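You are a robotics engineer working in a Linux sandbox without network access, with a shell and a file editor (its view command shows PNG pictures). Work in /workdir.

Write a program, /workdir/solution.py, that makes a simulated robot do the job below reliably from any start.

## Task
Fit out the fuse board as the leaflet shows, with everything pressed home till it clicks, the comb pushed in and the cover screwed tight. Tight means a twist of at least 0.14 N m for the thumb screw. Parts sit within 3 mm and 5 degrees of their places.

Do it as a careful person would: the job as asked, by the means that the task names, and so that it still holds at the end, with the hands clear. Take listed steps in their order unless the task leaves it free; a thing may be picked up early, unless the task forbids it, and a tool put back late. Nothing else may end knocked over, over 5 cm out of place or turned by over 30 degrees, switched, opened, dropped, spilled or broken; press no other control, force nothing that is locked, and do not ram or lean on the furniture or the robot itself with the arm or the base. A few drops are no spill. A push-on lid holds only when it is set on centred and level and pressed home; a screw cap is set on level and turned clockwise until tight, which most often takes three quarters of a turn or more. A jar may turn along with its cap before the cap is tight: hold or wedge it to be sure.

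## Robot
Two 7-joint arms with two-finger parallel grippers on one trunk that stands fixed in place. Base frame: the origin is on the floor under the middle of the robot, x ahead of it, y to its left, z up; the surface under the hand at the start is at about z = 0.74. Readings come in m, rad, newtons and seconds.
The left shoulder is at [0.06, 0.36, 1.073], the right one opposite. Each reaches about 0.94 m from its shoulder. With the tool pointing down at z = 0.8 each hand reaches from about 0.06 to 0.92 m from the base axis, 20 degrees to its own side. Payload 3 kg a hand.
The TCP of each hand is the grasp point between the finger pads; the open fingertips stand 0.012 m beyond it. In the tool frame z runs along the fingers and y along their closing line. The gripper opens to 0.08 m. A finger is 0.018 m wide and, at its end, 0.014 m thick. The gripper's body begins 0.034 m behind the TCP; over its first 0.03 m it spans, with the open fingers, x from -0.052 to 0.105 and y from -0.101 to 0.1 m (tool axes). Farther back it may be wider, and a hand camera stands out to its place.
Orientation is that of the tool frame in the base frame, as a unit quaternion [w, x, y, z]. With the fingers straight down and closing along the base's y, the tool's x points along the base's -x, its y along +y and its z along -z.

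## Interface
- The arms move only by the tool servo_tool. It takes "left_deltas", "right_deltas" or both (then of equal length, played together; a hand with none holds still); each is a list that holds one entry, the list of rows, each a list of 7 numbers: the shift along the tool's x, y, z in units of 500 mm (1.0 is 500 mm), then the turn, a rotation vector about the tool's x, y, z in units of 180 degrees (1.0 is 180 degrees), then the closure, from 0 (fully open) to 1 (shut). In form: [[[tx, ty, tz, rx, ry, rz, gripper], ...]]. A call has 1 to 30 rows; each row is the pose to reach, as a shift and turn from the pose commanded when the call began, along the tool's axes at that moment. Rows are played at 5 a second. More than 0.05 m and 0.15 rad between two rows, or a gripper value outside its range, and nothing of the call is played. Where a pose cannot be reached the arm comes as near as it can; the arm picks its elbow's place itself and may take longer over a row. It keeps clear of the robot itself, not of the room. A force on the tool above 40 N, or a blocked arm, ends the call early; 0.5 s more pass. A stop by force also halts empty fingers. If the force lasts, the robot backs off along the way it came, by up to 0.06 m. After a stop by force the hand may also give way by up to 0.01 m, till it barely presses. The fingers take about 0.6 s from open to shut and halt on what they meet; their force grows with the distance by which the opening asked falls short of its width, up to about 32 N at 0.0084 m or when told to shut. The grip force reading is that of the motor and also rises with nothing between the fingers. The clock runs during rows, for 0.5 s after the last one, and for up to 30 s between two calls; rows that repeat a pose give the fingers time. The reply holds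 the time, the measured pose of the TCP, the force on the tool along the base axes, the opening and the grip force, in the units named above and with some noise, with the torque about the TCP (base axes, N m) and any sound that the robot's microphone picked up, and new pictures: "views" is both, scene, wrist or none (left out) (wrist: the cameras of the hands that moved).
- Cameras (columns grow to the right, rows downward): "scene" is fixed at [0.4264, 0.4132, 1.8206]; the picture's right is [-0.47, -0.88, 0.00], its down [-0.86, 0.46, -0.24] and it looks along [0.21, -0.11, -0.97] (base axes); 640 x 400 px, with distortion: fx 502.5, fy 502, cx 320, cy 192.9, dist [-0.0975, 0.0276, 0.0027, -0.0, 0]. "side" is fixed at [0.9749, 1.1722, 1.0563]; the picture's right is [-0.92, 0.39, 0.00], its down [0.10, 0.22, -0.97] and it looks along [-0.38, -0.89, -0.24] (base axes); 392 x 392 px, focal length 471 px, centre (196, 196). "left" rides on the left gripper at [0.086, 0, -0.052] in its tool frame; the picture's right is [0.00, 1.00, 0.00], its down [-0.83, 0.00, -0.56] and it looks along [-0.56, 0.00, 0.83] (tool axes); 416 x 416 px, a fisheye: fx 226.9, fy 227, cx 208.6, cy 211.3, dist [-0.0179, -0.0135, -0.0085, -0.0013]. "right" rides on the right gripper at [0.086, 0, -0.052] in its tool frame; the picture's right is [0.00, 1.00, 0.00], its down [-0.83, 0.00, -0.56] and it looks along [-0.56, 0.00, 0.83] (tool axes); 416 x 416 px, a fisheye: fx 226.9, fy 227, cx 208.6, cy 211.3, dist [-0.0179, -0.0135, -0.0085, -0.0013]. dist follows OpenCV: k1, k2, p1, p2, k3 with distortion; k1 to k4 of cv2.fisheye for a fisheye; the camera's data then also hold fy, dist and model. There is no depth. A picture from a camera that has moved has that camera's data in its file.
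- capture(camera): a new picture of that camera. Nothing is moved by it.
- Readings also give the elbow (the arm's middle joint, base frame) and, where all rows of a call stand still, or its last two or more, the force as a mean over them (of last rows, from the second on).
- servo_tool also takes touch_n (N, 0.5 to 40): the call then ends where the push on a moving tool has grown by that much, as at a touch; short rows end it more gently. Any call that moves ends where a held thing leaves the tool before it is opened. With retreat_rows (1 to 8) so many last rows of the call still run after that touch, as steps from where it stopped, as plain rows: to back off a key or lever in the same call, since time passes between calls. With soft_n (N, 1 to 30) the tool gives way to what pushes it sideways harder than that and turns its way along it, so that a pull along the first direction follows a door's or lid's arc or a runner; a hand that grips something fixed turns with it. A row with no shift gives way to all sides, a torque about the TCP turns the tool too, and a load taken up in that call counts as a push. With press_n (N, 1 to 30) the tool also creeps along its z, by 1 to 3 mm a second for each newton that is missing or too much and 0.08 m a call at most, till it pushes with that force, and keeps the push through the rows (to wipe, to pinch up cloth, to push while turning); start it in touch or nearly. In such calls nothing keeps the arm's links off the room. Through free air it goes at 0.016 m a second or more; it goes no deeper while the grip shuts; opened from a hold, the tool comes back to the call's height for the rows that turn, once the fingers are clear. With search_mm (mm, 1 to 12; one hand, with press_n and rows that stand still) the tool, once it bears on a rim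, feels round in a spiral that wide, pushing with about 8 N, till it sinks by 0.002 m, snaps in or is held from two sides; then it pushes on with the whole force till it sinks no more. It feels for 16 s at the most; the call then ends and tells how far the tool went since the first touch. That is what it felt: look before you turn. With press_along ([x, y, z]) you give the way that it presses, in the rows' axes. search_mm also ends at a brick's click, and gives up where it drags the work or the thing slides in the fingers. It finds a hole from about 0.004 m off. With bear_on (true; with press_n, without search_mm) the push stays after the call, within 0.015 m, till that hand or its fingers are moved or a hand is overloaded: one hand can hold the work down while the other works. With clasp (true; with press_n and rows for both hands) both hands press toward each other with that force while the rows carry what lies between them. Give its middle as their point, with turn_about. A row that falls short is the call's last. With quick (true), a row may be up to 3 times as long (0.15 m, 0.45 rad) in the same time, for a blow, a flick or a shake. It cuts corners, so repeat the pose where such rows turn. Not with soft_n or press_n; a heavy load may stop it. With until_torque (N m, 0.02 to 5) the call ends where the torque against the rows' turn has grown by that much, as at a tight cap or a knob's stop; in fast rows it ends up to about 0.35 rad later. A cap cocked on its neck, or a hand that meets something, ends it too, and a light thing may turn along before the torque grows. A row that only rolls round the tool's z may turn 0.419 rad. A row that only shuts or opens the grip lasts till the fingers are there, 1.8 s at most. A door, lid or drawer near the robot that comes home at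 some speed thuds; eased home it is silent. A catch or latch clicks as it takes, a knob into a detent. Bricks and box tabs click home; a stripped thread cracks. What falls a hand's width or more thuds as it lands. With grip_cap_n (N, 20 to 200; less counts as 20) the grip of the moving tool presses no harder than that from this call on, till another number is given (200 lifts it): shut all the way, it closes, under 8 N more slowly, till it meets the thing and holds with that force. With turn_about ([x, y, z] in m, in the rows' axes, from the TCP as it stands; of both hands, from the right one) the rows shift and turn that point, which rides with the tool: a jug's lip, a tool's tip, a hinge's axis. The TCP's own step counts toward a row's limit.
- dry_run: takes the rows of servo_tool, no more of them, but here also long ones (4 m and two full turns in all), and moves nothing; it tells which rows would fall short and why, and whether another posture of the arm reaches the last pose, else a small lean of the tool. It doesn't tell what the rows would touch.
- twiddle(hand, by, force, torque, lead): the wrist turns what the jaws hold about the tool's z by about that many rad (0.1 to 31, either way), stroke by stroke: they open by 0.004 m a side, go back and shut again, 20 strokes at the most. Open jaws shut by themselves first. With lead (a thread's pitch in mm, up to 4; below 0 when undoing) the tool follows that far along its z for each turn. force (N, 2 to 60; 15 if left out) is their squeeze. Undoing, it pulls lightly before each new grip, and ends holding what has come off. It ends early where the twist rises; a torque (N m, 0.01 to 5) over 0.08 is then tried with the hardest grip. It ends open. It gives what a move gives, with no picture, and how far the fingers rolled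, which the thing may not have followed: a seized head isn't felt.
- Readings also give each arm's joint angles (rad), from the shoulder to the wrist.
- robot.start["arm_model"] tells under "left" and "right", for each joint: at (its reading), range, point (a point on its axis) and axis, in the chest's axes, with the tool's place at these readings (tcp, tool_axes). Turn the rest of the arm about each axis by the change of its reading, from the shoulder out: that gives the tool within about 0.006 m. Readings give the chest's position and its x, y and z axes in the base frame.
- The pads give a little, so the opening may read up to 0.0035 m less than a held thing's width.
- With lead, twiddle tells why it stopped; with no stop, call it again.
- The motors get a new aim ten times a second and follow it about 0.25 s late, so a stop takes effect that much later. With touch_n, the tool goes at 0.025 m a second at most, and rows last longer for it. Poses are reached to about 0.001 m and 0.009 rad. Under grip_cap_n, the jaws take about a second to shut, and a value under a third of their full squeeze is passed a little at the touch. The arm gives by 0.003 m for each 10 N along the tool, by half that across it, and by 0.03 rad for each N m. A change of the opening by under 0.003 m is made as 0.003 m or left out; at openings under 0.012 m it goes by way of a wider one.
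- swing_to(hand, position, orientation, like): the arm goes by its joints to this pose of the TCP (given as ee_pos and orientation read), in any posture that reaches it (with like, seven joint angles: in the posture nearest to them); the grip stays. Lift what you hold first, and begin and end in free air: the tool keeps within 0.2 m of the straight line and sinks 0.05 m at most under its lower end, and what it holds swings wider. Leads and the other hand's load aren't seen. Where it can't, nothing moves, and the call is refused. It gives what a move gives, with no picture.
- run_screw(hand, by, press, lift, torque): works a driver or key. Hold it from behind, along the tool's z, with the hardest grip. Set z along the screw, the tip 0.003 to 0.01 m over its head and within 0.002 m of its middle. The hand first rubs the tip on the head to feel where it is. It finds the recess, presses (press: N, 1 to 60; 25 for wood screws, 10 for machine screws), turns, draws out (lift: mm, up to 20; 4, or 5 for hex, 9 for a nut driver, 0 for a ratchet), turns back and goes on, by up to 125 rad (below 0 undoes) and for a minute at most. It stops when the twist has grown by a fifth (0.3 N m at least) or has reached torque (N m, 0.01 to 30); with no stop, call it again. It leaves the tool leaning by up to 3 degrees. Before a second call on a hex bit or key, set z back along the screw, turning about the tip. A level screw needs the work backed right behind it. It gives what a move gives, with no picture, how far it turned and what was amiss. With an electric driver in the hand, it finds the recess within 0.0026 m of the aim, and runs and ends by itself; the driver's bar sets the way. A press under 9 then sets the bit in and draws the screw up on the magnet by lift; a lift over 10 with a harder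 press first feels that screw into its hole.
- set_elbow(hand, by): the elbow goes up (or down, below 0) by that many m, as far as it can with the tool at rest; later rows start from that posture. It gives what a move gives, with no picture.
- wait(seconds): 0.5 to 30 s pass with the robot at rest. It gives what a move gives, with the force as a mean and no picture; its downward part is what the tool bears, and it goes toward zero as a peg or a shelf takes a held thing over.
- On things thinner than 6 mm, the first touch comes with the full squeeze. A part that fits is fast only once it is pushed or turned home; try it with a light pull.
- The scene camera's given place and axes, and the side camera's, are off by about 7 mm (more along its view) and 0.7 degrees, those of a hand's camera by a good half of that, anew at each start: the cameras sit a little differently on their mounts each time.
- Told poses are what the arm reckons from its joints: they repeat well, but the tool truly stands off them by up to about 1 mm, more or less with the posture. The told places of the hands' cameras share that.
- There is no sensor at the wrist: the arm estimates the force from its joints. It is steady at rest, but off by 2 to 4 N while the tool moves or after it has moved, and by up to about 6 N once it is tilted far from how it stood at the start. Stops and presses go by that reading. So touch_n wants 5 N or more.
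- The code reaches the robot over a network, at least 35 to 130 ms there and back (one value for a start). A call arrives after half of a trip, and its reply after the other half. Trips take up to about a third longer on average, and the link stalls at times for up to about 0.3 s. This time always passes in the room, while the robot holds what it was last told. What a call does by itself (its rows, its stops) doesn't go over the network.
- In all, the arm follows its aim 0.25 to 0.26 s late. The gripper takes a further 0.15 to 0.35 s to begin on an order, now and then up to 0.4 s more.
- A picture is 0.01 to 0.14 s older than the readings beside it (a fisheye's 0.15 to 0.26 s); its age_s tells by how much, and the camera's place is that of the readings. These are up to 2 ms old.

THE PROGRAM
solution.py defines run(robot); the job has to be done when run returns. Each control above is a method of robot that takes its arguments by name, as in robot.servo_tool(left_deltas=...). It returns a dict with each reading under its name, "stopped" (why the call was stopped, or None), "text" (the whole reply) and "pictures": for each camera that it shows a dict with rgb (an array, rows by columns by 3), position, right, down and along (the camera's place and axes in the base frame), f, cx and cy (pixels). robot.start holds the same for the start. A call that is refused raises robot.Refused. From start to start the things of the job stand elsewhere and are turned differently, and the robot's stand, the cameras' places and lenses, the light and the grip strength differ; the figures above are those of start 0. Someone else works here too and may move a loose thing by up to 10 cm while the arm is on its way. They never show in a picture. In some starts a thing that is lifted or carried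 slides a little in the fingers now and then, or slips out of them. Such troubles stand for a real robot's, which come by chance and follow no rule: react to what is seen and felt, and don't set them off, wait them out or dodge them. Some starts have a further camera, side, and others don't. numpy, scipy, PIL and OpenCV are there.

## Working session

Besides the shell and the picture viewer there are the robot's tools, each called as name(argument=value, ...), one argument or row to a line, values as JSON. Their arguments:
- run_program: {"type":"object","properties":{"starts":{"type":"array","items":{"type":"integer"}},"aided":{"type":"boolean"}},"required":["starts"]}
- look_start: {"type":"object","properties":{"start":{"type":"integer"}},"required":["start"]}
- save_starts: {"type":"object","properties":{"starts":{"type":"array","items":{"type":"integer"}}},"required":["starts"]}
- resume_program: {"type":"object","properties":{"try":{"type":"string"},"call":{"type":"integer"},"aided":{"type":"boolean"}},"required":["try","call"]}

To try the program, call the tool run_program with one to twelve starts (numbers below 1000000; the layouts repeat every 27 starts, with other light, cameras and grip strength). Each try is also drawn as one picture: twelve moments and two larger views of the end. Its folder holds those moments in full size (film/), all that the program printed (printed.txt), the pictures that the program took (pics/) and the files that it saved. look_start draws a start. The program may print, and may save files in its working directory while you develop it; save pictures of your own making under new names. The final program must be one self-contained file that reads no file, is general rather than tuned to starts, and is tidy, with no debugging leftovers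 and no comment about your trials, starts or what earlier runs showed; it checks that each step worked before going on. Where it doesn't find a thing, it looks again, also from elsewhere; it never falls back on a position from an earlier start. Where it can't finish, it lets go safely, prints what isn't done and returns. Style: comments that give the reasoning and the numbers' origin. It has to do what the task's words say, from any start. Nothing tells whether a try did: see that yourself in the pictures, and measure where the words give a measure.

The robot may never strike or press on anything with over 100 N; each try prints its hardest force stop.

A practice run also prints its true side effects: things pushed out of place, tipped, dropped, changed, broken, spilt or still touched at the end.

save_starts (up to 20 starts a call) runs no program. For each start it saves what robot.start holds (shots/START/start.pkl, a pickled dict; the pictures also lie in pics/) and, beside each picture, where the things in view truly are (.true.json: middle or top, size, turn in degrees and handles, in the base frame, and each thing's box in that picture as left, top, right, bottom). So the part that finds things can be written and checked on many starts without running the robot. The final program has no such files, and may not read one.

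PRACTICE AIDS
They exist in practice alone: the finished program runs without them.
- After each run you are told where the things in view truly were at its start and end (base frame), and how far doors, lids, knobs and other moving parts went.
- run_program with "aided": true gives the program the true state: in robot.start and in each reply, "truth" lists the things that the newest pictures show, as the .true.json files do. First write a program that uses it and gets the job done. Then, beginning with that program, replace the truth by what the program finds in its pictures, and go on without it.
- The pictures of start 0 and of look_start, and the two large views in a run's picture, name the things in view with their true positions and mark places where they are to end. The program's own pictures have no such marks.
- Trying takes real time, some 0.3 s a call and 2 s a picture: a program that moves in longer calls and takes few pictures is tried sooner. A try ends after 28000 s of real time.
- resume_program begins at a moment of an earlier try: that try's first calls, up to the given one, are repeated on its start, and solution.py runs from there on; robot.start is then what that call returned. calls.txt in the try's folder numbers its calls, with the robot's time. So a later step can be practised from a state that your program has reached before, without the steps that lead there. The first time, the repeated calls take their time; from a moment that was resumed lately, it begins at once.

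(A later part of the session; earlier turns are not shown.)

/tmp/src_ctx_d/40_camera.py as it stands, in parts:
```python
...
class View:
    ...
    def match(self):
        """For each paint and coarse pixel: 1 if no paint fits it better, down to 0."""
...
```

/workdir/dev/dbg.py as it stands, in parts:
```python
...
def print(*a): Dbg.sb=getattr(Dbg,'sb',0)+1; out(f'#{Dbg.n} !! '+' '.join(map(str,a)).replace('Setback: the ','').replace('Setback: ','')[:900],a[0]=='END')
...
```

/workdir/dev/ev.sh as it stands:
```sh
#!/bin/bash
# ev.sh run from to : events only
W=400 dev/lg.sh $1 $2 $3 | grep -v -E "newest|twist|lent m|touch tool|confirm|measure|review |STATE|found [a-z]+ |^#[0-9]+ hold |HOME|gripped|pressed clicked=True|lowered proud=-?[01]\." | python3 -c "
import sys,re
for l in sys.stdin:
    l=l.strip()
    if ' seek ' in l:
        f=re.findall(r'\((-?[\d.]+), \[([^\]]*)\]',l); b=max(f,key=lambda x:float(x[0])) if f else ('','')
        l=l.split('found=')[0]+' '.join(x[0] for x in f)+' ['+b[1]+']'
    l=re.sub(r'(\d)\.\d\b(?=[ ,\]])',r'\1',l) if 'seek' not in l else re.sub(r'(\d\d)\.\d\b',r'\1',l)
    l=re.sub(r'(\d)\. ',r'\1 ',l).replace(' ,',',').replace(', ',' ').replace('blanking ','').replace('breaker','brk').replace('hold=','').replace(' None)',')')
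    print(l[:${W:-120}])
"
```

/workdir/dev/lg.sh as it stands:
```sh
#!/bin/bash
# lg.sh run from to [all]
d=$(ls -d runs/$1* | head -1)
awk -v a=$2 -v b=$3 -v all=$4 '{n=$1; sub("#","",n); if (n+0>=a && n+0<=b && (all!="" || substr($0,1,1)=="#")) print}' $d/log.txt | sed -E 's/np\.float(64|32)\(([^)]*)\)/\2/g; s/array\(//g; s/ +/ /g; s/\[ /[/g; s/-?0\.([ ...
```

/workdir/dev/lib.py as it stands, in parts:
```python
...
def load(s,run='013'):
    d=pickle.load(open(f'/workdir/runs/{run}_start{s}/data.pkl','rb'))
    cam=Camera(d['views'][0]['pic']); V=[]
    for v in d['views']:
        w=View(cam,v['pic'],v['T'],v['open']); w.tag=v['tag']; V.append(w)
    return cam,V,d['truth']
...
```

run_program(
  starts=[16,17,18,19,20,21,22,23],
)

```text
start 16: the program ran to its end; ended at 617 s after 268 calls; force stops 0; side effects: none; picture: runs/039_start16/film.png
truly, at the start (base frame, m): fuse board box middle [0.69, 0.265, 0.771], turned -135.0 degrees; comb busbar middle [0.515, 0.335, 0.748], turned -143.0 degrees; cable entry plate middle [0.613, 0.467, 0.753], turned -143.0 degrees; cable entry plate middle [0.645, 0.401, 0.753], turned -120.0 degrees; fuse board cover middle [0.931, 0.484, 0.763], turned -131.0 degrees; red main switch middle [0.552, -0.007, 0.778], turned -144.0 degrees; blue residual current switch middle [0.585, 0.102, 0.778], turned -137.0 degrees; yellow twenty-five amp breaker middle [0.429, 0.066, 0.778], turned -142.0 degrees; blue twenty amp breaker middle [0.503, 0.209, 0.778], turned -145.0 degrees; grey sixteen amp breaker middle [0.368, -0.016, 0.778], turned -121.0 degrees; grey sixteen amp breaker middle [0.476, 0.167, 0.778], turned -137.0 degrees; red ten amp breaker middle [0.489, 0.074, 0.778],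 turned -131.0 degrees; green six amp breaker middle [0.474, -0.083, 0.778], turned -129.0 degrees; blue neutral bar middle [0.379, 0.24, 0.752], turned -141.0 degrees; green earth bar middle [0.298, 0.176, 0.752], turned -145.0 degrees; blanking plug middle [0.694, 0.475, 0.748], turned -145.0 degrees
truly, at the end (base frame, m): fuse board box middle [0.689, 0.265, 0.771], turned -136.0 degrees; comb busbar middle [0.515, 0.335, 0.748], turned -143.0 degrees; cable entry plate middle [0.718, 0.163, 0.761], turned 44.0 degrees; cable entry plate middle [0.789, 0.233, 0.761], turned -136.0 degrees; fuse board cover middle [0.931, 0.484, 0.763], turned -131.0 degrees; red main switch middle [0.552, -0.007, 0.778], turned -144.0 degrees; blue residual current switch middle [0.585, 0.102, 0.778], turned -137.0 degrees; yellow twenty-five amp breaker middle [0.429, 0.066, 0.778], turned -142.0 degrees; blue twenty amp breaker middle [0.503, 0.209, 0.778], turned -145.0 degrees; grey sixteen amp breaker middle [0.368, -0.016, 0.778], turned -121.0 degrees; grey sixteen amp breaker middle [0.476, 0.167, 0.778], turned -137.0 degrees; red ten amp breaker middle [0.489, 0.074, 0.778], turned -131.0 degrees; green six amp breaker middle [0.474, -0.083, 0.778], turned -129.0 degrees; blue neutral bar middle [0.772, 0.254, 0.756], turned 44.0 degrees; green earth bar middle [0.698, 0.182, 0.756], turned -136.0 degrees; blanking plug middle [0.708, 0.494, 0.749], turned -94.0 degrees
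#268 !! END cut OK real 771 setbacks 4

start 17: the program ran to its end; ended at 1224 s after 492 calls; force stops 0; side effects: none; picture: runs/039_start17/film.png
truly, at the start (base frame, m): fuse board box middle [0.707, 0.241, 0.771], turned -124.0 degrees; comb busbar middle [0.534, 0.318, 0.748], turned -139.0 degrees; cable entry plate middle [0.537, 0.393, 0.753], turned -109.0 degrees; cable entry plate middle [0.631, 0.402, 0.753], turned -117.0 degrees; fuse board cover middle [0.95, 0.461, 0.763], turned -137.0 degrees; red main switch middle [0.592, -0.037, 0.778], turned -151.0 degrees; blue residual current switch middle [0.587, 0.075, 0.778], turned -144.0 degrees; yellow twenty-five amp breaker middle [0.41, 0.079, 0.778], turned -153.0 degrees; blue twenty amp breaker middle [0.508, 0.183, 0.778], turned -136.0 degrees; grey sixteen amp breaker middle [0.379, 0.018, 0.778], turned -160.0 degrees; grey sixteen amp breaker middle [0.486, 0.137, 0.778], turned -141.0 degrees; red ten amp breaker middle [0.466, 0.1, 0.778], turned -131.0 degrees; green six amp breaker middle [0.506, -0.061, 0.778], turned -154.0 degrees; blue neutral bar middle [0.469, 0.334, 0.752], turned -143.0 degrees; green earth bar middle [0.292, 0.12, 0.752], turned -103.0 degrees; blanking plug middle [0.69, 0.48, 0.748], turned -124.0 degrees
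truly, at the end (base frame, m): fuse board box middle [0.697, 0.248, 0.771], turned -120.0 degrees; comb busbar middle [0.534, 0.318, 0.748], turned -139.0 degrees; cable entry plate middle [0.803, 0.244, 0.761], turned 60.0 degrees; cable entry plate middle [0.753, 0.157, 0.761], turned -120.0 degrees; fuse board cover middle [0.95, 0.461, 0.763], turned -137.0 degrees; red main switch middle [0.592, -0.037, 0.778], turned -151.0 degrees; blue residual current switch middle [0.586, 0.075, 0.778], turned -145.0 degrees; yellow twenty-five amp breaker middle [0.507, 0.012, 0.778], turned 45.0 degrees; blue twenty amp breaker middle [0.508, 0.183, 0.778], turned -136.0 degrees; grey sixteen amp breaker middle [0.379, 0.018, 0.778], turned -160.0 degrees; grey sixteen amp breaker middle [0.486, 0.137, 0.778], turned -141.0 degrees; red ten amp breaker middle [0.466, 0.1, 0.778], turned -131.0 degrees; green six amp breaker middle [0.506, -0.061, 0.778], turned -154.0 degrees; blue neutral bar middle [0.78, 0.26, 0.756], turned 60.0 degrees; green earth bar middle [0.728, 0.17, 0.756], turned -120.0 degrees; blanking plug middle [0.69, 0.48, 0.748], turned -124.0 degrees
#491 !! END cut OK real 1357 setbacks 22

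start 18: the program ran to its end; ended at 504 s after 222 calls; force stops 0; side effects: none; picture: runs/039_start18/film.png
truly, at the start (base frame, m): fuse board box middle [0.699, 0.242, 0.771], turned -130.0 degrees; comb busbar middle [0.539, 0.284, 0.748], turned -145.0 degrees; cable entry plate middle [0.563, 0.392, 0.753], turned -129.0 degrees; cable entry plate middle [0.634, 0.44, 0.753], turned -132.0 degrees; fuse board cover middle [0.902, 0.466, 0.763], turned -134.0 degrees; red main switch middle [0.622, -0.062, 0.778], turned -138.0 degrees; blue residual current switch middle [0.617, 0.058, 0.778], turned -133.0 degrees; yellow twenty-five amp breaker middle [0.526, 0.046, 0.778], turned -134.0 degrees; blue twenty amp breaker middle [0.547, 0.15, 0.778], turned -127.0 degrees; grey sixteen amp breaker middle [0.411, 0.067, 0.778], turned -131.0 degrees; grey sixteen amp breaker middle [0.464, 0.144, 0.778], turned -136.0 degrees; red ten amp breaker middle [0.443, 0.104, 0.778], turned -134.0 degrees; green six amp breaker middle [0.552, -0.089, 0.778], turned -140.0 degrees; blue neutral bar middle [0.41, 0.248, 0.752], turned -113.0 degrees; green earth bar middle [0.324, 0.131, 0.752], turned -136.0 degrees; blanking plug middle [0.696, 0.484, 0.748], turned -139.0 degrees
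truly, at the end (base frame, m): fuse board box middle [0.697, 0.243, 0.771], turned -130.0 degrees; comb busbar middle [0.539, 0.284, 0.748], turned -145.0 degrees; cable entry plate middle [0.737, 0.145, 0.761], turned -130.0 degrees; cable entry plate middle [0.8, 0.222, 0.761], turned -130.0 degrees; fuse board cover middle [0.902, 0.466, 0.763], turned -134.0 degrees; red main switch middle [0.622, -0.062, 0.778], turned -138.0 degrees; blue residual current switch middle [0.617, 0.058, 0.778], turned -133.0 degrees; yellow twenty-five amp breaker middle [0.526, 0.046, 0.778], turned -134.0 degrees; blue twenty amp breaker middle [0.539, -0.019, 0.778], turned 45.0 degrees; grey sixteen amp breaker middle [0.411, 0.067, 0.778], turned -131.0 degrees; grey sixteen amp breaker middle [0.439, -0.049, 0.778], turned 45.0 degrees; red ten amp breaker middle [0.443, 0.104, 0.778], turned -134.0 degrees; green six amp breaker middle [0.552, -0.089, 0.778], turned -140.0 degrees; blue neutral bar middle [0.781, 0.241, 0.756], turned -130.0 degrees; green earth bar middle [0.715, 0.161, 0.756], turned 50.0 degrees; blanking plug middle [0.696, 0.484, 0.748], turned -139.0 degrees
#222 !! END cut OK real 608 setbacks 4

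start 19: the program ran to its end; ended at 762 s after 380 calls; force stops 0; side effects: fb gland0 is still touched; picture: runs/039_start19/film.png
truly, at the start (base frame, m): fuse board box middle [0.692, 0.251, 0.771], turned -139.0 degrees; comb busbar middle [0.507, 0.322, 0.748], turned -134.0 degrees; cable entry plate middle [0.63, 0.446, 0.753], turned -117.0 degrees; cable entry plate middle [0.635, 0.379, 0.753], turned -130.0 degrees; fuse board cover middle [0.935, 0.485, 0.763], turned -129.0 degrees; red main switch middle [0.512, 0.021, 0.778], turned -123.0 degrees; blue residual current switch middle [0.586, 0.077, 0.778], turned -127.0 degrees; yellow twenty-five amp breaker middle [0.419, 0.071, 0.778], turned -121.0 degrees; blue twenty amp breaker middle [0.504, 0.186, 0.778], turned -117.0 degrees; grey sixteen amp breaker middle [0.357, 0.041, 0.778], turned -165.0 degrees; grey sixteen amp breaker middle [0.461, 0.148, 0.778], turned -140.0 degrees; red ten amp breaker middle [0.448, 0.109, 0.778], turned -135.0 degrees; green six amp breaker middle [0.504, -0.098, 0.778], turned -162.0 degrees; blue neutral bar middle [0.421, 0.218, 0.752], turned -133.0 degrees; green earth bar middle [0.332, 0.14, 0.752], turned -175.0 degrees; blanking plug middle [0.695, 0.479, 0.748], turned -125.0 degrees
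truly, at the end (base frame, m): fuse board box middle [0.688, 0.253, 0.771], turned -138.0 degrees; comb busbar middle [0.507, 0.322, 0.748], turned -134.0 degrees; cable entry plate middle [0.451, 0.045, 0.934], turned -119.0 degrees; cable entry plate middle [0.787, 0.216, 0.761], turned -138.0 degrees; fuse board cover middle [0.935, 0.485, 0.763], turned -129.0 degrees; red main switch middle [0.512, 0.021, 0.778], turned -123.0 degrees; blue residual current switch middle [0.586, 0.077, 0.778], turned -127.0 degrees; yellow twenty-five amp breaker middle [0.419, 0.071, 0.778], turned -121.0 degrees; blue twenty amp breaker middle [0.504, 0.186, 0.778], turned -117.0 degrees; grey sixteen amp breaker middle [0.357, 0.041, 0.778], turned -165.0 degrees; grey sixteen amp breaker middle [0.441, -0.009, 0.778], turned 45.0 degrees; red ten amp breaker middle [0.448, 0.109, 0.778], turned -135.0 degrees; green six amp breaker middle [0.504, -0.098, 0.778], turned -162.0 degrees; blue neutral bar middle [0.77, 0.238, 0.756], turned 42.0 degrees; green earth bar middle [0.693, 0.169, 0.756], turned -138.0 degrees; blanking plug middle [0.695, 0.479, 0.748], turned -125.0 degrees
#341 !! END ['right entry plate'] real 966 setbacks 43

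start 20: the program ran to its end; ended at 770 s after 302 calls; force stops 0; side effects: none; picture: runs/039_start20/film.png
truly, at the start (base frame, m): fuse board box middle [0.693, 0.227, 0.771], turned -139.0 degrees; comb busbar middle [0.546, 0.277, 0.748], turned -135.0 degrees; cable entry plate middle [0.577, 0.461, 0.753], turned -143.0 degrees; cable entry plate middle [0.57, 0.392, 0.753], turned -154.0 degrees; fuse board cover middle [0.925, 0.454, 0.763], turned -138.0 degrees; red main switch middle [0.581, -0.031, 0.778], turned -147.0 degrees; blue residual current switch middle [0.603, 0.064, 0.778], turned -125.0 degrees; yellow twenty-five amp breaker middle [0.397, 0.086, 0.778], turned -139.0 degrees; blue twenty amp breaker middle [0.52, 0.167, 0.778], turned -138.0 degrees; grey sixteen amp breaker middle [0.419, -0.05, 0.778], turned -98.0 degrees; grey sixteen amp breaker middle [0.469, 0.148, 0.778], turned -139.0 degrees; red ten amp breaker middle [0.465, 0.075, 0.778], turned -136.0 degrees; green six amp breaker middle [0.515, -0.056, 0.778], turned -138.0 degrees; blue neutral bar middle [0.433, 0.266, 0.752], turned -113.0 degrees; green earth bar middle [0.353, 0.159, 0.752], turned -140.0 degrees; blanking plug middle [0.664, 0.419, 0.748], turned -162.0 degrees
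truly, at the end (base frame, m): fuse board box middle [0.692, 0.23, 0.771], turned -139.0 degrees; comb busbar middle [0.545, 0.277, 0.748], turned -135.0 degrees; cable entry plate middle [0.791, 0.192, 0.761], turned 41.0 degrees; cable entry plate middle [0.715, 0.126, 0.761], turned 41.0 degrees; fuse board cover middle [0.925, 0.454, 0.763], turned -138.0 degrees; red main switch middle [0.581, -0.031, 0.778], turned -147.0 degrees; blue residual current switch middle [0.603, 0.064, 0.778], turned -125.0 degrees; yellow twenty-five amp breaker middle [0.397, 0.086, 0.778], turned -139.0 degrees; blue twenty amp breaker middle [0.374, 0.026, 0.778], turned 45.0 degrees; grey sixteen amp breaker middle [0.419, -0.05, 0.778], turned -98.0 degrees; grey sixteen amp breaker middle [0.752, 0.516, 0.778], turned 45.0 degrees; red ten amp breaker middle [0.444, 0.005, 0.778], turned 45.0 degrees; green six amp breaker middle [0.515, -0.056, 0.778], turned -138.0 degrees; blue neutral bar middle [0.775, 0.214, 0.756], turned 41.0 degrees; green earth bar middle [0.696, 0.146, 0.756], turned 41.0 degrees; blanking plug middle [0.664, 0.419, 0.748], turned -162.0 degrees
#302 !! END cut OK real 944 setbacks 5

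start 21: the program ran to its end; ended at 743 s after 316 calls; force stops 0; side effects: none; picture: runs/039_start21/film.png
truly, at the start (base frame, m): fuse board box middle [0.715, 0.217, 0.771], turned -137.0 degrees; comb busbar middle [0.556, 0.296, 0.748], turned -143.0 degrees; cable entry plate middle [0.572, 0.386, 0.753], turned -124.0 degrees; cable entry plate middle [0.693, 0.387, 0.753], turned -138.0 degrees; fuse board cover middle [0.923, 0.454, 0.763], turned -140.0 degrees; red main switch middle [0.512, 0.023, 0.778], turned -148.0 degrees; blue residual current switch middle [0.581, 0.072, 0.778], turned -143.0 degrees; yellow twenty-five amp breaker middle [0.415, 0.077, 0.778], turned -141.0 degrees; blue twenty amp breaker middle [0.492, 0.184, 0.778], turned -134.0 degrees; grey sixteen amp breaker middle [0.362, 0.063, 0.778], turned -134.0 degrees; grey sixteen amp breaker middle [0.489, 0.124, 0.778], turned -132.0 degrees; red ten amp breaker middle [0.427, 0.128, 0.778], turned -136.0 degrees; green six amp breaker middle [0.583, -0.094, 0.778], turned -139.0 degrees; blue neutral bar middle [0.496, 0.323, 0.752], turned -112.0 degrees; green earth bar middle [0.348, 0.193, 0.752], turned -153.0 degrees; blanking plug middle [0.642, 0.438, 0.748], turned -161.0 degrees
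truly, at the end (base frame, m): fuse board box middle [0.667, 0.259, 0.771], turned -138.0 degrees; comb busbar middle [0.536, 0.337, 0.748], turned 45.0 degrees; cable entry plate middle [0.692, 0.156, 0.761], turned -138.0 degrees; cable entry plate middle [0.767, 0.222, 0.761], turned -138.0 degrees; fuse board cover middle [0.923, 0.454, 0.763], turned -140.0 degrees; red main switch middle [0.512, 0.023, 0.778], turned -148.0 degrees; blue residual current switch middle [0.581, 0.072, 0.778], turned -143.0 degrees; yellow twenty-five amp breaker middle [0.415, 0.077, 0.778], turned -141.0 degrees; blue twenty amp breaker middle [0.494, 0.185, 0.778], turned -138.0 degrees; grey sixteen amp breaker middle [0.362, 0.063, 0.778], turned -134.0 degrees; grey sixteen amp breaker middle [0.491, 0.123, 0.778], turned -132.0 degrees; red ten amp breaker middle [0.428, 0.128, 0.778], turned -135.0 degrees; green six amp breaker middle [0.583, -0.094, 0.778], turned -139.0 degrees; blue neutral bar middle [0.75, 0.244, 0.756], turned 42.0 degrees; green earth bar middle [0.672, 0.175, 0.756], turned -138.0 degrees; blanking plug middle [0.642, 0.438, 0.748], turned -161.0 degrees
#316 !! END cut OK real 931 setbacks 6

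start 22: the program ran to its end; ended at 784 s after 307 calls; force stops 0; side effects: none; picture: runs/039_start22/film.png
truly, at the start (base frame, m): fuse board box middle [0.728, 0.236, 0.771], turned -133.0 degrees; comb busbar middle [0.542, 0.268, 0.748], turned -147.0 degrees; cable entry plate middle [0.584, 0.427, 0.753], turned -134.0 degrees; cable entry plate middle [0.622, 0.362, 0.753], turned -168.0 degrees; fuse board cover middle [0.927, 0.491, 0.763], turned -144.0 degrees; red main switch middle [0.537, 0.01, 0.778], turned -136.0 degrees; blue residual current switch middle [0.605, 0.04, 0.778], turned -131.0 degrees; yellow twenty-five amp breaker middle [0.394, 0.088, 0.778], turned -131.0 degrees; blue twenty amp breaker middle [0.498, 0.178, 0.778], turned -133.0 degrees; grey sixteen amp breaker middle [0.358, 0.005, 0.778], turned -134.0 degrees; grey sixteen amp breaker middle [0.485, 0.132, 0.778], turned -131.0 degrees; red ten amp breaker middle [0.471, 0.087, 0.778], turned -140.0 degrees; green six amp breaker middle [0.479, -0.066, 0.778], turned -113.0 degrees; blue neutral bar middle [0.471, 0.3, 0.752], turned -113.0 degrees; green earth bar middle [0.33, 0.166, 0.752], turned -103.0 degrees; blanking plug middle [0.687, 0.42, 0.748], turned -157.0 degrees
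truly, at the end (base frame, m): fuse board box middle [0.728, 0.235, 0.771], turned -137.0 degrees; comb busbar middle [0.533, 0.282, 0.75], turned -146.0 degrees; cable entry plate middle [0.756, 0.133, 0.761], turned 43.0 degrees; cable entry plate middle [0.829, 0.201, 0.761], turned -137.0 degrees; fuse board cover middle [0.927, 0.491, 0.763], turned -144.0 degrees; red main switch middle [0.537, 0.01, 0.778], turned -136.0 degrees; blue residual current switch middle [0.605, 0.04, 0.778], turned -131.0 degrees; yellow twenty-five amp breaker middle [0.394, 0.088, 0.778], turned -131.0 degrees; blue twenty amp breaker middle [0.498, 0.178, 0.778], turned -133.0 degrees; grey sixteen amp breaker middle [0.358, 0.005, 0.778], turned -134.0 degrees; grey sixteen amp breaker middle [0.486, 0.132, 0.778], turned -132.0 degrees; red ten amp breaker middle [0.471, 0.087, 0.778], turned -140.0 degrees; green six amp breaker middle [0.479, -0.066, 0.778], turned -113.0 degrees; blue neutral bar middle [0.811, 0.223, 0.756], turned 43.0 degrees; green earth bar middle [0.736, 0.152, 0.756], turned 43.0 degrees; blanking plug middle [0.687, 0.42, 0.748], turned -157.0 degrees
#307 !! END cut OK real 955 setbacks 4

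start 23: the program ran to its end; ended at 594 s after 254 calls; force stops 0; side effects: none; picture: runs/039_start23/film.png
truly, at the start (base frame, m): fuse board box middle [0.687, 0.263, 0.771], turned -138.0 degrees; comb busbar middle [0.531, 0.32, 0.748], turned -135.0 degrees; cable entry plate middle [0.616, 0.432, 0.753], turned -116.0 degrees; cable entry plate middle [0.625, 0.383, 0.753], turned -142.0 degrees; fuse board cover middle [0.924, 0.476, 0.763], turned -142.0 degrees; red main switch middle [0.576, -0.026, 0.778], turned -118.0 degrees; blue residual current switch middle [0.617, 0.076, 0.778], turned -148.0 degrees; yellow twenty-five amp breaker middle [0.405, 0.084, 0.778], turned -150.0 degrees; blue twenty amp breaker middle [0.509, 0.196, 0.778], turned -142.0 degrees; grey sixteen amp breaker middle [0.374, 0.044, 0.778], turned -135.0 degrees; grey sixteen amp breaker middle [0.484, 0.128, 0.778], turned -132.0 degrees; red ten amp breaker middle [0.448, 0.109, 0.778], turned -135.0 degrees; green six amp breaker middle [0.486, -0.036, 0.778], turned -149.0 degrees; blue neutral bar middle [0.421, 0.284, 0.752], turned -126.0 degrees; green earth bar middle [0.412, 0.205, 0.752], turned -133.0 degrees; blanking plug middle [0.678, 0.493, 0.748], turned -116.0 degrees
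truly, at the end (base frame, m): fuse board box middle [0.685, 0.265, 0.771], turned -138.0 degrees; comb busbar middle [0.527, 0.317, 0.748], turned -141.0 degrees; cable entry plate middle [0.711, 0.163, 0.761], turned 42.0 degrees; cable entry plate middle [0.785, 0.229, 0.761], turned -138.0 degrees; fuse board cover middle [0.924, 0.476, 0.763], turned -142.0 degrees; red main switch middle [0.576, -0.026, 0.778], turned -118.0 degrees; blue residual current switch middle [0.617, 0.076, 0.778], turned -148.0 degrees; yellow twenty-five amp breaker middle [0.405, 0.084, 0.778], turned -150.0 degrees; blue twenty amp breaker middle [0.508, 0.196, 0.778], turned -143.0 degrees; grey sixteen amp breaker middle [0.374, 0.044, 0.778], turned -135.0 degrees; grey sixteen amp breaker middle [0.537, 0.084, 0.778], turned 45.0 degrees; red ten amp breaker middle [0.448, 0.109, 0.778], turned -135.0 degrees; green six amp breaker middle [0.486, -0.036, 0.778], turned -149.0 degrees; blue neutral bar middle [0.768, 0.251, 0.756], turned 42.0 degrees; green earth bar middle [0.691, 0.181, 0.756], turned -138.0 degrees; blanking plug middle [0.678, 0.493, 0.748], turned -116.0 degrees
#254 !! END cut OK real 711 setbacks 4
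```

```bash
cd /workdir; dev/ev.sh 039_start19 225 380 | uniq -f1 -c | cut -c1-150 | head -70
```

```text
      1 #225 !! dropped
      1 #234 seek right entry plate 1.28 [557 240 769 84 88 125]
      1 #234 plan right entry plate (11 [35 -0 12 85 -31 -31]) 40 0)
      1 #241 loan (2 [0 0 8 68 0 166]) 25)
      1 #249 take back (1 [0 0 26 127 -127 0 ]) 78)
     39 #265 !! row 1 steps farther than a row can; nothing moved
      1 #341 !! END ['right entry plate'] real 966 setbacks 43
```

```bash
cd /workdir; dev/ev.sh 039_start17 36 492 | cut -c1-130 | head -130
```

```text
#38 plan neutral bar (1 [0 0 18 180 0 0 ]) 26 0)
#45 DROP neutral bar lift box=[69 -178 64.]
#46 !! dropped
#54 seek neutral bar 1.29 [525 279 740 0.0 0.0 37]
#54 plan neutral bar (6 [34 0 23 0 -170 0 ]) 17 0)
#77 fingertips proud=0.07
#79 plan earth bar (3 [0 0 18 180 0 0 ]) 26 0)
#86 DROP earth bar lift box=[299 -212 96.]
#87 !! dropped
#94 seek earth bar 1.26 [372 113 742 -0.0 -0.2 79]
#95 plan yellow brk 5 (4 [0 0 65 180 0 0 ]) 59 0)
#106 set down yellow brk 5 at=[507 11 740 -0 -0 44]
#108 plan earth bar (5 [0 0 23 179 0 15]) 26 10)
#118 !! part has slipped out of the fingers
#126 seek earth bar 1.39 [658 77 764 -65 -74 35]
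#126 plan earth bar (12 [35 -10 11 -87 -27 27]) 36 0)
#134 loan (3 [-34 0 7 127 0 127]) 26)
#142 take back (2 [0 0 16. 180 0 0]) 26)
#163 lowered proud=4 entry=[0 -0 2 11 0 0 ] at=[-0 0 5 10 -0 0 ]
#166 felt proud=1.91 at=[-3 -1 3 11 -0 -0]
#176 fingertips proud=1.35
#179 plan left entry plate (1 [0 0 26 127 -127 0 ]) 78 0)
#189 DROP left entry plate carry box=[-46 42 108.]
#190 !! dropped
#201 seek left entry plate 1.44 [761 249 752 -73 -44 50]
#202 plan left entry plate (9 [0 -6 7 -74 -74 -65]) 78 0)
#211 loan (4 [24 0 12 84 -35 -35]) 40)
#222 take back (3 [0 0 -6 31 0 177]) 25)
#247 lowered proud=12.28 entry=[0 0 39 180 0 0 ] at=[0 0 51 -179 0 -0]
#250 felt proud=4.79 at=[0 0 44 -179 -2 -2]
#250 !! left entry plate did not go in
#259 lowered proud=6.47 entry=[0 0 39 180 0 0 ] at=[0 -0 46 179 0 0]
#262 felt proud=1.47 at=[-2 1 41 179 -3 1]
#269 !! left entry plate is not in its place
#280 seek left entry plate 1.19 [809 235 791 151 76 -34]
#281 plan left entry plate (4 [-10 0 -1 21 0 178]) 25 10)
#298 lowered proud=14.47 entry=[0 0 39 180 0 0 ] at=[-0 0 54 -179 -0 -0]
#301 felt proud=9.04 at=[2 0 48 -179 1 -0]
#301 !! left entry plate did not go in
#306 !! box is not where it was
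#324 lowered proud=15.74 entry=[0 0 33 180 0 0 ] at=[0 0 49 179 -0 0]
#327 felt proud=14.44 at=[4 2 47 -179 -2 0 ]
#327 !! left entry plate did not go in
#343 !! something is in the way of the left entry plate
#349 !! something is in the way of the left entry plate
#355 !! something is in the way of the left entry plate
#361 !! something is in the way of the left entry plate
#367 !! something is in the way of the left entry plate
#373 !! something is in the way of the left entry plate
#379 !! something is in the way of the left entry plate
#385 !! something is in the way of the left entry plate
#388 !! row 1 steps farther than a row can; nothing moved
#392 !! left entry plate has slid in the fingers
#397 set down left entry plate at=[348 160 767 68 -166 0]
#400 plan left entry plate (1 [0 0 5 15 0 -179]) 25 0)
#408 !! part has slipped out of the fingers
#417 seek left entry plate 1.56 [351 156 765 167 65 0.0]
#418 plan left entry plate (1 [0 0 5 0 10 0 ]) 25 0)
#435 lowered proud=11.34 entry=[0 0 39 180 0 0 ] at=[0 -0 50 -179 0 -0]
#438 felt proud=10.14 at=[-3 1 49 -179 1 -0]
#438 !! left entry plate did not go in
#452 fingertips proud=-0.32
#454 plan right entry plate (1 [0 0 26 -127 127 0 ]) 78 0)
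#461 DROP right entry plate lift box=[-121 -121 48.]
#462 !! dropped
#469 seek right entry plate 1.65 [655 413 740 -0.0 0.0 -118]
#469 plan right entry plate (2 [0 -0 26 -122 122 10]) 78 0)
#489 fingertips proud=-0.52
#491 !! END cut OK real 1357 setbacks 22
```

```bash
cd /workdir; W=230 dev/lg.sh 039_start19 249 268 all; grep -n "^26[4-7] \|^30[0-9] " runs/039_start19/calls.txt | cut -c1-300 | head -6; echo; W=200 dev/lg.sh 039_start17 211 262 all | grep -v newest
```

```text
 249 servo l t640 p[442.5 165.8 993.3] f[-0.5 0.2 -1.1] o31.3 j[0.4 1.4 -1.4] 
#249 take back hold=(1.9, [0 , 0 , 26.8, 127.3, -127.3, 0 ]), 78)
 250 servo l t652 p[439.4 180.2 991.5] f[-1.8 1.3 -1.5] o77.5 j[0.4 1.4 0.7] 
 251 servo l t655 p[438.4 188.6 989.9] f[-1.8 0.8 -1.4] o77.5 j[0.3 1.5 1.9] 
 252 servo r t660 p[456.5 39.4 934.6] f[-0.5 3.7 -1.9] o11.1 j[-1.7 2.1 -2.3] 
 253 servo r t665 p[454. 41.9 931.2] f[0.2 2.3 -2.4] o11.1 j[-1.7 2.5 -1.2] 
 254 servo r t666 p[453.3 42.2 931.4] f[0.2 2.8 -2.3] o11.1 j[-1.7 2.5 -1. ] 
#255 lent m1.0 [-0.9 1.9 0.3 0.5 -0.4 -1.2]
 256 servo l t670 touch_n=10 p[443.5 122.1 966.5] f[-1.1 1.9 -1.8] o77.5 j[0.5 1.7 1.9] 
#257 lent m1.01 [-1.3 2.8 1.2 1.8 -0.3 -0.8]
 258 servo l t674 touch_n=10 p[446.7 81.9 951.1] f[-2.1 4. -2. ] o77.5 j[0.5 1.8 1.9] 
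#259 lent m1.02 [-1.2 2.8 1. 2. -0.1 -0.8]
 260 servo l t678 touch_n=10 p[449.5 56.8 940.3] f[-0.1 2. -1.1] o77.5 j[0.5 1.8 1.8] 
 261 servo l t680 p[449.5 57. 940.2] f[-1. 1.1 -1.5] o63.5 j[0.5 1.8 1.8] 
#261 gripped left opening=63.5 width=64.0 force=[-1.6 0.9 -1.4]
 262 servo r t681 p[452.8 42.3 931.5] f[-0.3 3. -2. ] o17.0 j[-1.7 2.5 -1. ] 
 263 servo r t683 p[439.5 -77.7 979.8] f[1. 3. -1.3] o17.0 j[-1.5 2.4 -1. ] 
 264 servo r t684 p[439.8 -76.9 1070.1] f[0.1 3.4 -2.1] o17.0 j[-1.3 2.5 -0.9] 
 265 servo r t688 p[412.2 -208.3 1069.8] f[0 3.2 -0.8] o17.0 j[-0.9 2.3 -1.5] ["right hand out of reach, approached as far as the arm can: row 17 (row 17: the arm would meet the robot's body"]
#265 !! row 1 steps farther than a row can; nothing moved
 266 servo r t689 p[412.3 -208.3 1069.9] f[-0.2 3.2 -0.9] o17.0 j[-0.9 2.3 -1.5] 
 267 servo r t690 p[412.2 -208.3 1069.8] f[1.2 3. -2.1] o17.0 j[-0.9 2.3 -1.5] ["right hand out of reach, approached as far as the arm can: row 1 (row 1: the arm would meet the robot's body; "]
#267 !! row 1 steps farther than a row can; nothing moved
 268 servo r t691 p[412.3 -208.3 1069.9] f[1.2 3.1 -2.2] o17.0 j[-0.9 2.3 -1.5] 
264:264 684.2 s servo_tool
265:265 688.2 s servo_tool
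266:266 689.3 s servo_tool
267:267 690.2 s servo_tool
300:300 722.2 s servo_tool
301:301 723.1 s servo_tool

 211 set_e l t508 by=0.3 p[754.9 251.5 851.5] f[-0.2 1.7 -1.2] o63.3 j[2.9 0.3 -0.5] ['left hand out of reach, approached as far as the arm can: row 1']
#211 loan hold=(4.7, [24. , 0 , 12.8, 84.9, -35.2, -35.2]), 40)
 212 servo l t536 p[607.4 131.8 889.5] f[0.1 -0.4 -0.4] o63.0 j[2.4 1.7 0 ] 
 213 servo l t540 p[512. 55.3 916.6] f[0.8 0.1 0.4] o63.0 j[2.5 1.9 1.2] 
 214 servo l t543 p[478.3 28.9 925. ] f[-0.2 0.2 -0.9] o63.0 j[2.4 1.9 1.7] 
#215 hold left entry plate gain=0.66 e0.78 [-0.1 0.2 1.3 -0.2 3.3 0.2]
 216 servo r t548 p[462.3 -114.7 997.7] f[0.4 -1.1 -0.7] o39.9 j[-1.4 1. 0.5] 
 217 servo r t549 p[461.3 -115.7 996.5] f[-1.7 -0.2 1.2] o39.9 j[-1.4 1. 0.4] 
 218 servo r t555 touch_n=10 p[476.6 13.3 944.9] f[-1.3 0.4 1.5] o39.9 j[-1.6 1.1 0.2] 
 219 servo r t556 p[475.6 13.2 945. ] f[-3. -0.8 0.3] o25.8 j[-1.6 1.1 0.2] 
#219 gripped right opening=25.8 width=25.5 force=[-3.5 -1.1 0.1]
 220 servo l t558 p[478.5 28.9 925.2] f[1.4 0.1 0.1] o69.3 j[2.4 1.9 1.7] 
 221 servo l t560 p[464.8 152. 974.2] f[0 -0.2 -0.2] o69.3 j[2.3 1.5 1.8] 
 222 set_e l t560 by=0.3 p[464.9 151.8 974.2] f[-0.1 -0.3 -0.2] o69.3 j[2.3 1.5 1.8] ['left hand out of reach, approached as far as the arm can: row 1']
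#222 take back hold=(3.1, [0 , 0 , -6.7, 31.3, 0 , 177.3]), 25)
 223 servo l t571 p[487.6 147.1 1011.1] f[1.1 -0.5 -0.8] o25.5 j[2.3 1.1 -0.3] 
 224 servo l t574 p[494.8 144.4 1023.7] f[0.6 -0.4 -1.8] o25.5 j[2.3 1. -1. ] 
 225 servo r t579 p[478.6 10.8 940.7] f[-2.3 -0.2 0.8] o25.8 j[-2. 2.3 -2. ] 
 226 servo r t583 p[479.3 9.6 934.2] f[-0.9 0.5 1.2] o25.8 j[-2. 2.1 -3.2] 
 227 servo r t586 p[482.4 7.3 930 ] f[-1.6 -0.5 0.7] o25.8 j[-2. 1. -3.1] 
#228 lent m1.16 [-0.9 0 -1.6 -0.7 0.2 0.1]
 229 servo l t590 touch_n=10 p[485.4 91. 983.1] f[0.8 1.3 -1.2] o25.5 j[2.3 1.2 -1.1] 
#230 lent m1.21 [-0.9 -0.2 -2.2 -1.4 0 0.1]
 231 servo l t592 touch_n=10 p[477.8 57.6 959.5] f[0.7 0.9 -1. ] o25.5 j[2.3 1.3 -1.2] 
#232 lent m1.21 [-0.9 -0.5 -1. -1.9 -0.4 0.2]
 233 servo l t595 touch_n=10 p[473.7 34.8 942. ] f[1.1 1.1 -0.6] o25.5 j[2.4 1.4 -1.2] 
 234 servo l t596 p[473.5 34.8 941.4] f[0.6 0.7 -0.5] o9.9 j[2.4 1.4 -1.2] 
#234 gripped left opening=9.9 width=11.0 force=[0.3 0.4 -0.7]
 235 servo r t598 p[482.5 7.4 930.1] f[-3.5 -0.9 0.8] o31.5 j[-2. 1. -3.1] 
 236 servo r t599 p[501.8 -89.9 1003.4] f[0.8 -0.1 0.4] o31.5 j[-1.7 1. -3.2] 
 237 servo r t600 p[501.7 -89.5 1069.8] f[-0.1 0.6 -1.4] o31.5 j[-1.9 1.2 -3.1] 
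 238 servo r t605 p[415.4 -318.1 1068.1] f[-1.9 -0.2 0.3] o31.5 j[-2.2 0.9 -1.8] 
 239 servo r t609 p[361. -460.4 1070.6] f[-0.9 1.1 1.1] o31.5 j[-2.3 0.8 -1.1] 
 240 set_e l t610 by=0.3 p[473.6 34.7 941.4] f[-0.7 -0.1 -0.1] o9.9 j[2.4 1.4 -1.2] ['left hand out of reach, approached as far as the arm can: row 1']
 241 servo l t615 p[719.4 180.6 902.9] f[-0.2 -0.4 -0.7] o9.9 j[2.3 1.7 -2.5] 
 242 servo l t617 p[813.1 233.6 871.4] f[-0.7 0.3 -1.6] o9.9 j[2.1 1.2 -2.3] 
#243 hold left entry plate gain=0.74 e0.77 [0.4 0.2 0.3 -0.2 -0.2 0 ]
#243 measure box m1.24 e0.48 [0.8 -0.8 0 0 0 0 ]
 244 servo l t621 touch_n=8 p[812. 234.3 808.1] f[-0.4 0.6 0.2] o9.9 j[2.1 1.3 -2.4] 
#245 hold left entry plate gain=0.82 e0.74 [0 0.1 0 -0.1 -0.2 0.1]
#245 measure box m1.2 e0.45 [0.4 -0.2 0 0 0 0 ]
 246 servo l t623 touch_n=8 p[810.9 233.5 808.6] f[-0.8 1. -1.1] o9.9 j[2.1 1.3 -2.4] 
 247 servo l t624 touch_n=6 p[811. 232.9 807. ] f[-0.4 0.6 -1.4] o9.9 j[2.1 1.3 -2.4] ['row 1 : TOUCH;']
#247 lowered proud=12.28 entry=[0 0 39.5 180 0 0 ] at=[0.5 0.3 51.8 -179.9 0.8 -0.1]
#248 hold left entry plate gain=0.85 e0.7 [0.4 0 -0.1 0 -0.4 0 ]
 249 servo l t641 press_n=8 search_mm=2.5 p[811. 233.3 799.5] f[-0.1 0.6 6.4] o9.9 j[2.2 1.3 -2.3] ['the left tool went since the first touch: [-0.0002, 0.0001, -0.0073]']
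 250 servo l t642 p[811. 233.3 799.5] f[-3.6 -1. 6. ] o9.9 j[2.2 1.3 -2.3] 
#250 felt proud=4.79 at=[0.3 0.1 44.3 -179.6 -2. -2.7]
#250 !! left entry plate did not go in
 251 servo l t644 p[800.9 256.6 867.9] f[-0.1 1.1 -1.2] o9.9 j[2.1 1.3 -2.4] 
 252 set_e l t645 by=0.3 p[801.3 257.2 867.9] f[0.8 0 -0.9] o9.9 j[2.5 0.9 -2.4] ['left hand out of reach, approached as far as the arm can: row 1']
 253 servo l t650 p[807.2 242.3 904.7] f[0 -0.3 -0.3] o9.9 j[2.2 2.1 -3.3] 
 254 servo l t653 p[810.8 232.8 870.3] f[-0.3 1.3 -0.6] o9.9 j[2. 1.3 -2.4] 
#255 hold left entry plate gain=0.66 e0.6 [-0.1 0.2 0.7 0.1 -0.6 0.1]
#255 measure box m1.29 e0.51 [4.8 -3.8 0 0 0 1. ]
 256 servo l t658 touch_n=8 p[805.8 233.5 809. ] f[-0.4 0.4 -1.6] o9.9 j[2.1 1.4 -2.4] 
#257 hold left entry plate gain=0.77 e0.64 [-0.1 0 0.7 0.4 -0.6 0 ]
#257 measure box m1.19 e0.43 [-0.1 -0.4 0 0 0 0 ]
 258 servo l t660 touch_n=8 p[804.9 233.8 808. ] f[0 0.3 -1.2] o9.9 j[2.1 1.3 -2.4] 
 259 servo l t661 touch_n=6 p[804.9 233.7 801.2] f[-0.4 0 -0.6] o9.9 j[2.1 1.4 -2.4] ['row 2 : TOUCH;']
#259 lowered proud=6.47 entry=[0 0 39.5 180 0 0 ] at=[0.1 -0.2 46. 179.7 0.2 0.7]
#260 hold left entry plate gain=0.7 e0.54 [0.1 0.1 0.8 0.1 -0.3 -0.1]
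 261 servo l t679 press_n=8 search_mm=2.5 p[807.5 234.4 796.3] f[-0.2 0.3 6.7] o9.9 j[2.1 1.4 -2.4] ['the left tool went since the first touch: [0.0024, 0.0007, -0.0049]']
 262 servo l t680 p[807.4 234.6 796.2] f[-0.5 2.8 6.7] o9.9 j[2.1 1.4 -2.4] 
#262 felt proud=1.47 at=[-2. 1.5 41. 179.8 -3.7 1.3]
```

```bash
cd /workdir; python - <<'EOF'
import re,glob,numpy as np
for d in sorted(glob.glob('runs/03[689]_start*')):
    js={'l':[],'r':[]}; oor=0; se=0
    for l in open(d+'/log.txt'):
        m=re.match(r'\s+(\d+) (\w+) ([lr]) t.* j\[([^\]]*)\]',l)
        if m:
            js[m[3]].append([float(x) for x in m[4].split()]); oor+='out of reach' in l and m[2]!='set_e'; se+=m[2]=='set_e'
    a=np.abs(js['l']); r=np.abs(js['r']) if js['r'] else np.zeros((1,3))
    print(d[5:],'left max',a.max(0),'share>1.2: %.2f'%(a[:,0]>1.2).mean(),'right',r.max(0),'oor',oor,'set_elbow',se)
EOF
python - <<'EOF'
import pickle,numpy as np
s=pickle.load(open('/workdir/shots/0/start.pkl','rb')); print(s['arm_model']['left']['range'], s['arm_model']['right']['range'])
EOF
W=200 dev/lg.sh 039_start17 190 211 all | grep -v "^#"; W=200 dev/lg.sh 039_start19 241 249 all | grep -v "^#"; W=400 dev/lg.sh 039_start19 1 8 all | grep " r t"
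```

```text
036_start1 left max [1.2 1.4 3.6] share>1.2: 0.00 right [0.5 0.4 0.8] oor 2 set_elbow 9
036_start12 left max [0.5 1.9 3.1] share>1.2: 0.00 right [1.8 1.4 2.1] oor 3 set_elbow 0
036_start14 left max [0.8 2.4 3.4] share>1.2: 0.00 right [1.8 0.8 2.8] oor 1 set_elbow 2
036_start3 left max [1.5 2.  2.8] share>1.2: 0.00 right [1.  1.9 2.5] oor 0 set_elbow 7
036_start6 left max [0.8 1.7 2.7] share>1.2: 0.00 right [2.5 2.1 2.7] oor 2 set_elbow 2
036_start7 left max [0.9 1.5 3. ] share>1.2: 0.00 right [0.5 0.4 0.7] oor 4 set_elbow 1
036_start9 left max [2.6 1.6 2.9] share>1.2: 0.08 right [1.9 1.3 2.9] oor 2 set_elbow 15
038_start35 left max [0.9 0.9 3.6] share>1.2: 0.00 right [0.3 0.3 0.6] oor 0 set_elbow 1
038_start36 left max [1.3 1.  3.5] share>1.2: 0.00 right [0.4 0.3 0.6] oor 0 set_elbow 2
038_start37 left max [0.9 0.9 3.6] share>1.2: 0.00 right [0.3 0.2 0.6] oor 0 set_elbow 0
038_start38 left max [0.8 0.8 3.6] share>1.2: 0.00 right [0.5 0.4 0.8] oor 0 set_elbow 0
038_start39 left max [1.3 1.7 3.5] share>1.2: 0.00 right [1.8 1.5 2.5] oor 0 set_elbow 4
038_start40 left max [0.9 2.4 3.5] share>1.2: 0.00 right [0.4 0.3 0.6] oor 0 set_elbow 1
038_start41 left max [0.9 0.9 3.6] share>1.2: 0.00 right [0.5 0.4 0.8] oor 0 set_elbow 1
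038_start42 left max [1.2 1.3 3.5] share>1.2: 0.00 right [0.4 0.3 0.6] oor 0 set_elbow 2
039_start16 left max [2.1 1.6 3.2] share>1.2: 0.06 right [2.5 1.4 3.3] oor 0 set_elbow 5
039_start17 left max [2.9 2.4 3.4] share>1.2: 0.55 right [2.3 2.3 3.2] oor 1 set_elbow 37
039_start18 left max [1.1 1.3 2.4] share>1.2: 0.00 right [0.3 0.3 0.6] oor 0 set_elbow 2
039_start19 left max [0.7 1.8 2.3] share>1.2: 0.00 right [2.5 2.5 3.5] oor 39 set_elbow 0
039_start20 left max [0.8 1.7 2.4] share>1.2: 0.00 right [2.5 1.7 3.4] oor 0 set_elbow 1
039_start21 left max [1.2 2.4 2.6] share>1.2: 0.00 right [2.5 1.9 3.6] oor 0 set_elbow 3
039_start22 left max [2.9 2.1 2.8] share>1.2: 0.62 right [2.5 1.7 3.1] oor 0 set_elbow 19
039_start23 left max [0.9 1.8 3.3] share>1.2: 0.00 right [2.5 1.5 2.4] oor 0 set_elbow 2
[[-2.86234, 2.86234], [-1.72788, 1.72788], [-2.86234, 2.86234], [0.10472, 3.03687], [-2.86234, 2.86234], [-0.57596, 3.12414], [-3.64774, 2.07694]] [[-2.86234, 2.86234], [-1.72788, 1.72788], [-2.86234, 2.86234], [0.10472, 3.03687], [-2.86234, 2.86234], [-0.57596, 3.12414], [-3.64774, 2.07694]]
 190 servo l t460 p[758.4 270.5 870.8] f[-0.8 0.5 0.1] o0.0 j[2.4 1.4 -1.2] 
 191 servo l t461 p[758.3 271. 886.8] f[0.4 0.1 -0.3] o0.0 j[2.3 1.4 -1.2] 
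 192 set_e l t462 by=0.3 p[758.5 270.8 886.8] f[0.5 -0.7 -0.9] o0.0 j[2.8 1.1 -1.1] ['left hand out of reach, approached as far as the arm can: row 1']
 193 servo l t467 p[779.8 285.1 919.4] f[0 -0.8 0.6] o0.0 j[2.3 1.8 -2.8] 
 194 servo l t470 p[792. 292.5 900.5] f[-0.9 -0.5 -1.1] o0.0 j[2.1 1. -2.7] 
 196 servo l t475 p[749.9 299.1 900.2] f[0.8 0.8 0.3] o0.0 j[2.1 1.2 -1.8] 
 197 servo l t476 p[744.4 300 900.3] f[-0.3 -0.1 -0.1] o0.0 j[2.1 0.9 -1.5] 
 199 servo l t481 p[733.9 245.8 899.4] f[-0.6 1.6 -0.5] o0.0 j[2.1 1.2 0 ] 
 200 servo l t482 p[733.2 238.2 900.8] f[-0.8 0.4 0.1] o0.0 j[2. 0.9 0.4] 
 202 set_e l t490 by=0.3 p[733.3 238.5 900.5] f[0.7 0.7 -0.4] o0.0 j[2.8 0.3 0.7] ['left hand out of reach, approached as far as the arm can: row 1']
 203 servo l t495 p[750.7 248.6 859.1] f[-0.2 0.1 -1.8] o78.3 j[2.5 1.3 -0.9] 
 204 servo l t497 p[755.8 251.8 847.7] f[0.3 0.1 0.4] o78.3 j[2.3 0.8 -0.8] 
 206 servo l t501 touch_n=8 p[755. 251.8 784. ] f[1. 1.4 -0.5] o78.3 j[2.3 0.9 -0.8] 
 208 servo l t503 touch_n=8 p[754.6 251.9 761. ] f[-0.5 1. 0.5] o78.3 j[2.3 0.9 -0.8] 
 209 servo l t505 p[754.5 251.9 760.9] f[-0.4 1. 0.6] o63.3 j[2.3 0.9 -0.8] 
 210 servo l t507 p[754.7 251.9 851.1] f[-0.1 -0.4 -1.4] o63.3 j[2.3 0.8 -0.8] 
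 211 set_e l t508 by=0.3 p[754.9 251.5 851.5] f[-0.2 1.7 -1.2] o63.3 j[2.9 0.3 -0.5] ['left hand out of reach, approached as far as the arm can: row 1']
 241 servo l t608 p[548.6 269.4 887.8] f[-0.9 1.1 -2.9] o25.4 j[0.3 -0.1 -0.5] 
 242 servo l t620 p[443.3 65.7 932.8] f[-2.4 0.7 -2. ] o25.4 j[0.6 1.6 -1.6] 
 244 servo r t625 p[425.9 -216.7 1031.8] f[-0.8 1.5 -0.7] o25.1 j[-2.3 0.9 -2. ] 
 245 servo r t630 p[461.4 -84. 1010.4] f[-0.5 1.9 -0.6] o25.1 j[-2.1 1.5 -3.3] 
 246 servo r t636 touch_n=10 p[461.7 36.5 937.4] f[-0.8 1.6 -2.2] o25.1 j[-1.9 1.5 -3.5] 
 247 servo r t637 p[462.1 36.5 937.7] f[1.3 1.6 -0.4] o11.1 j[-1.9 1.5 -3.5] 
 248 servo l t639 p[442.9 65. 933.3] f[-1.6 0.3 -1.1] o31.3 j[0.6 1.6 -1.6] 
 249 servo l t640 p[442.5 165.8 993.3] f[-0.5 0.2 -1.1] o31.3 j[0.4 1.4 -1.4] 
 1 servo r t1 p[409.2 -31. 1070.4] f[-1.2 -0.3 -0.1] o79.9 j[0.1 0 0.7] 
 2 servo r t4 p[360.1 -460.6 1069.7] f[-0.6 0.1 0.8] o79.9 j[-0.5 -0.4 0 ] 
```

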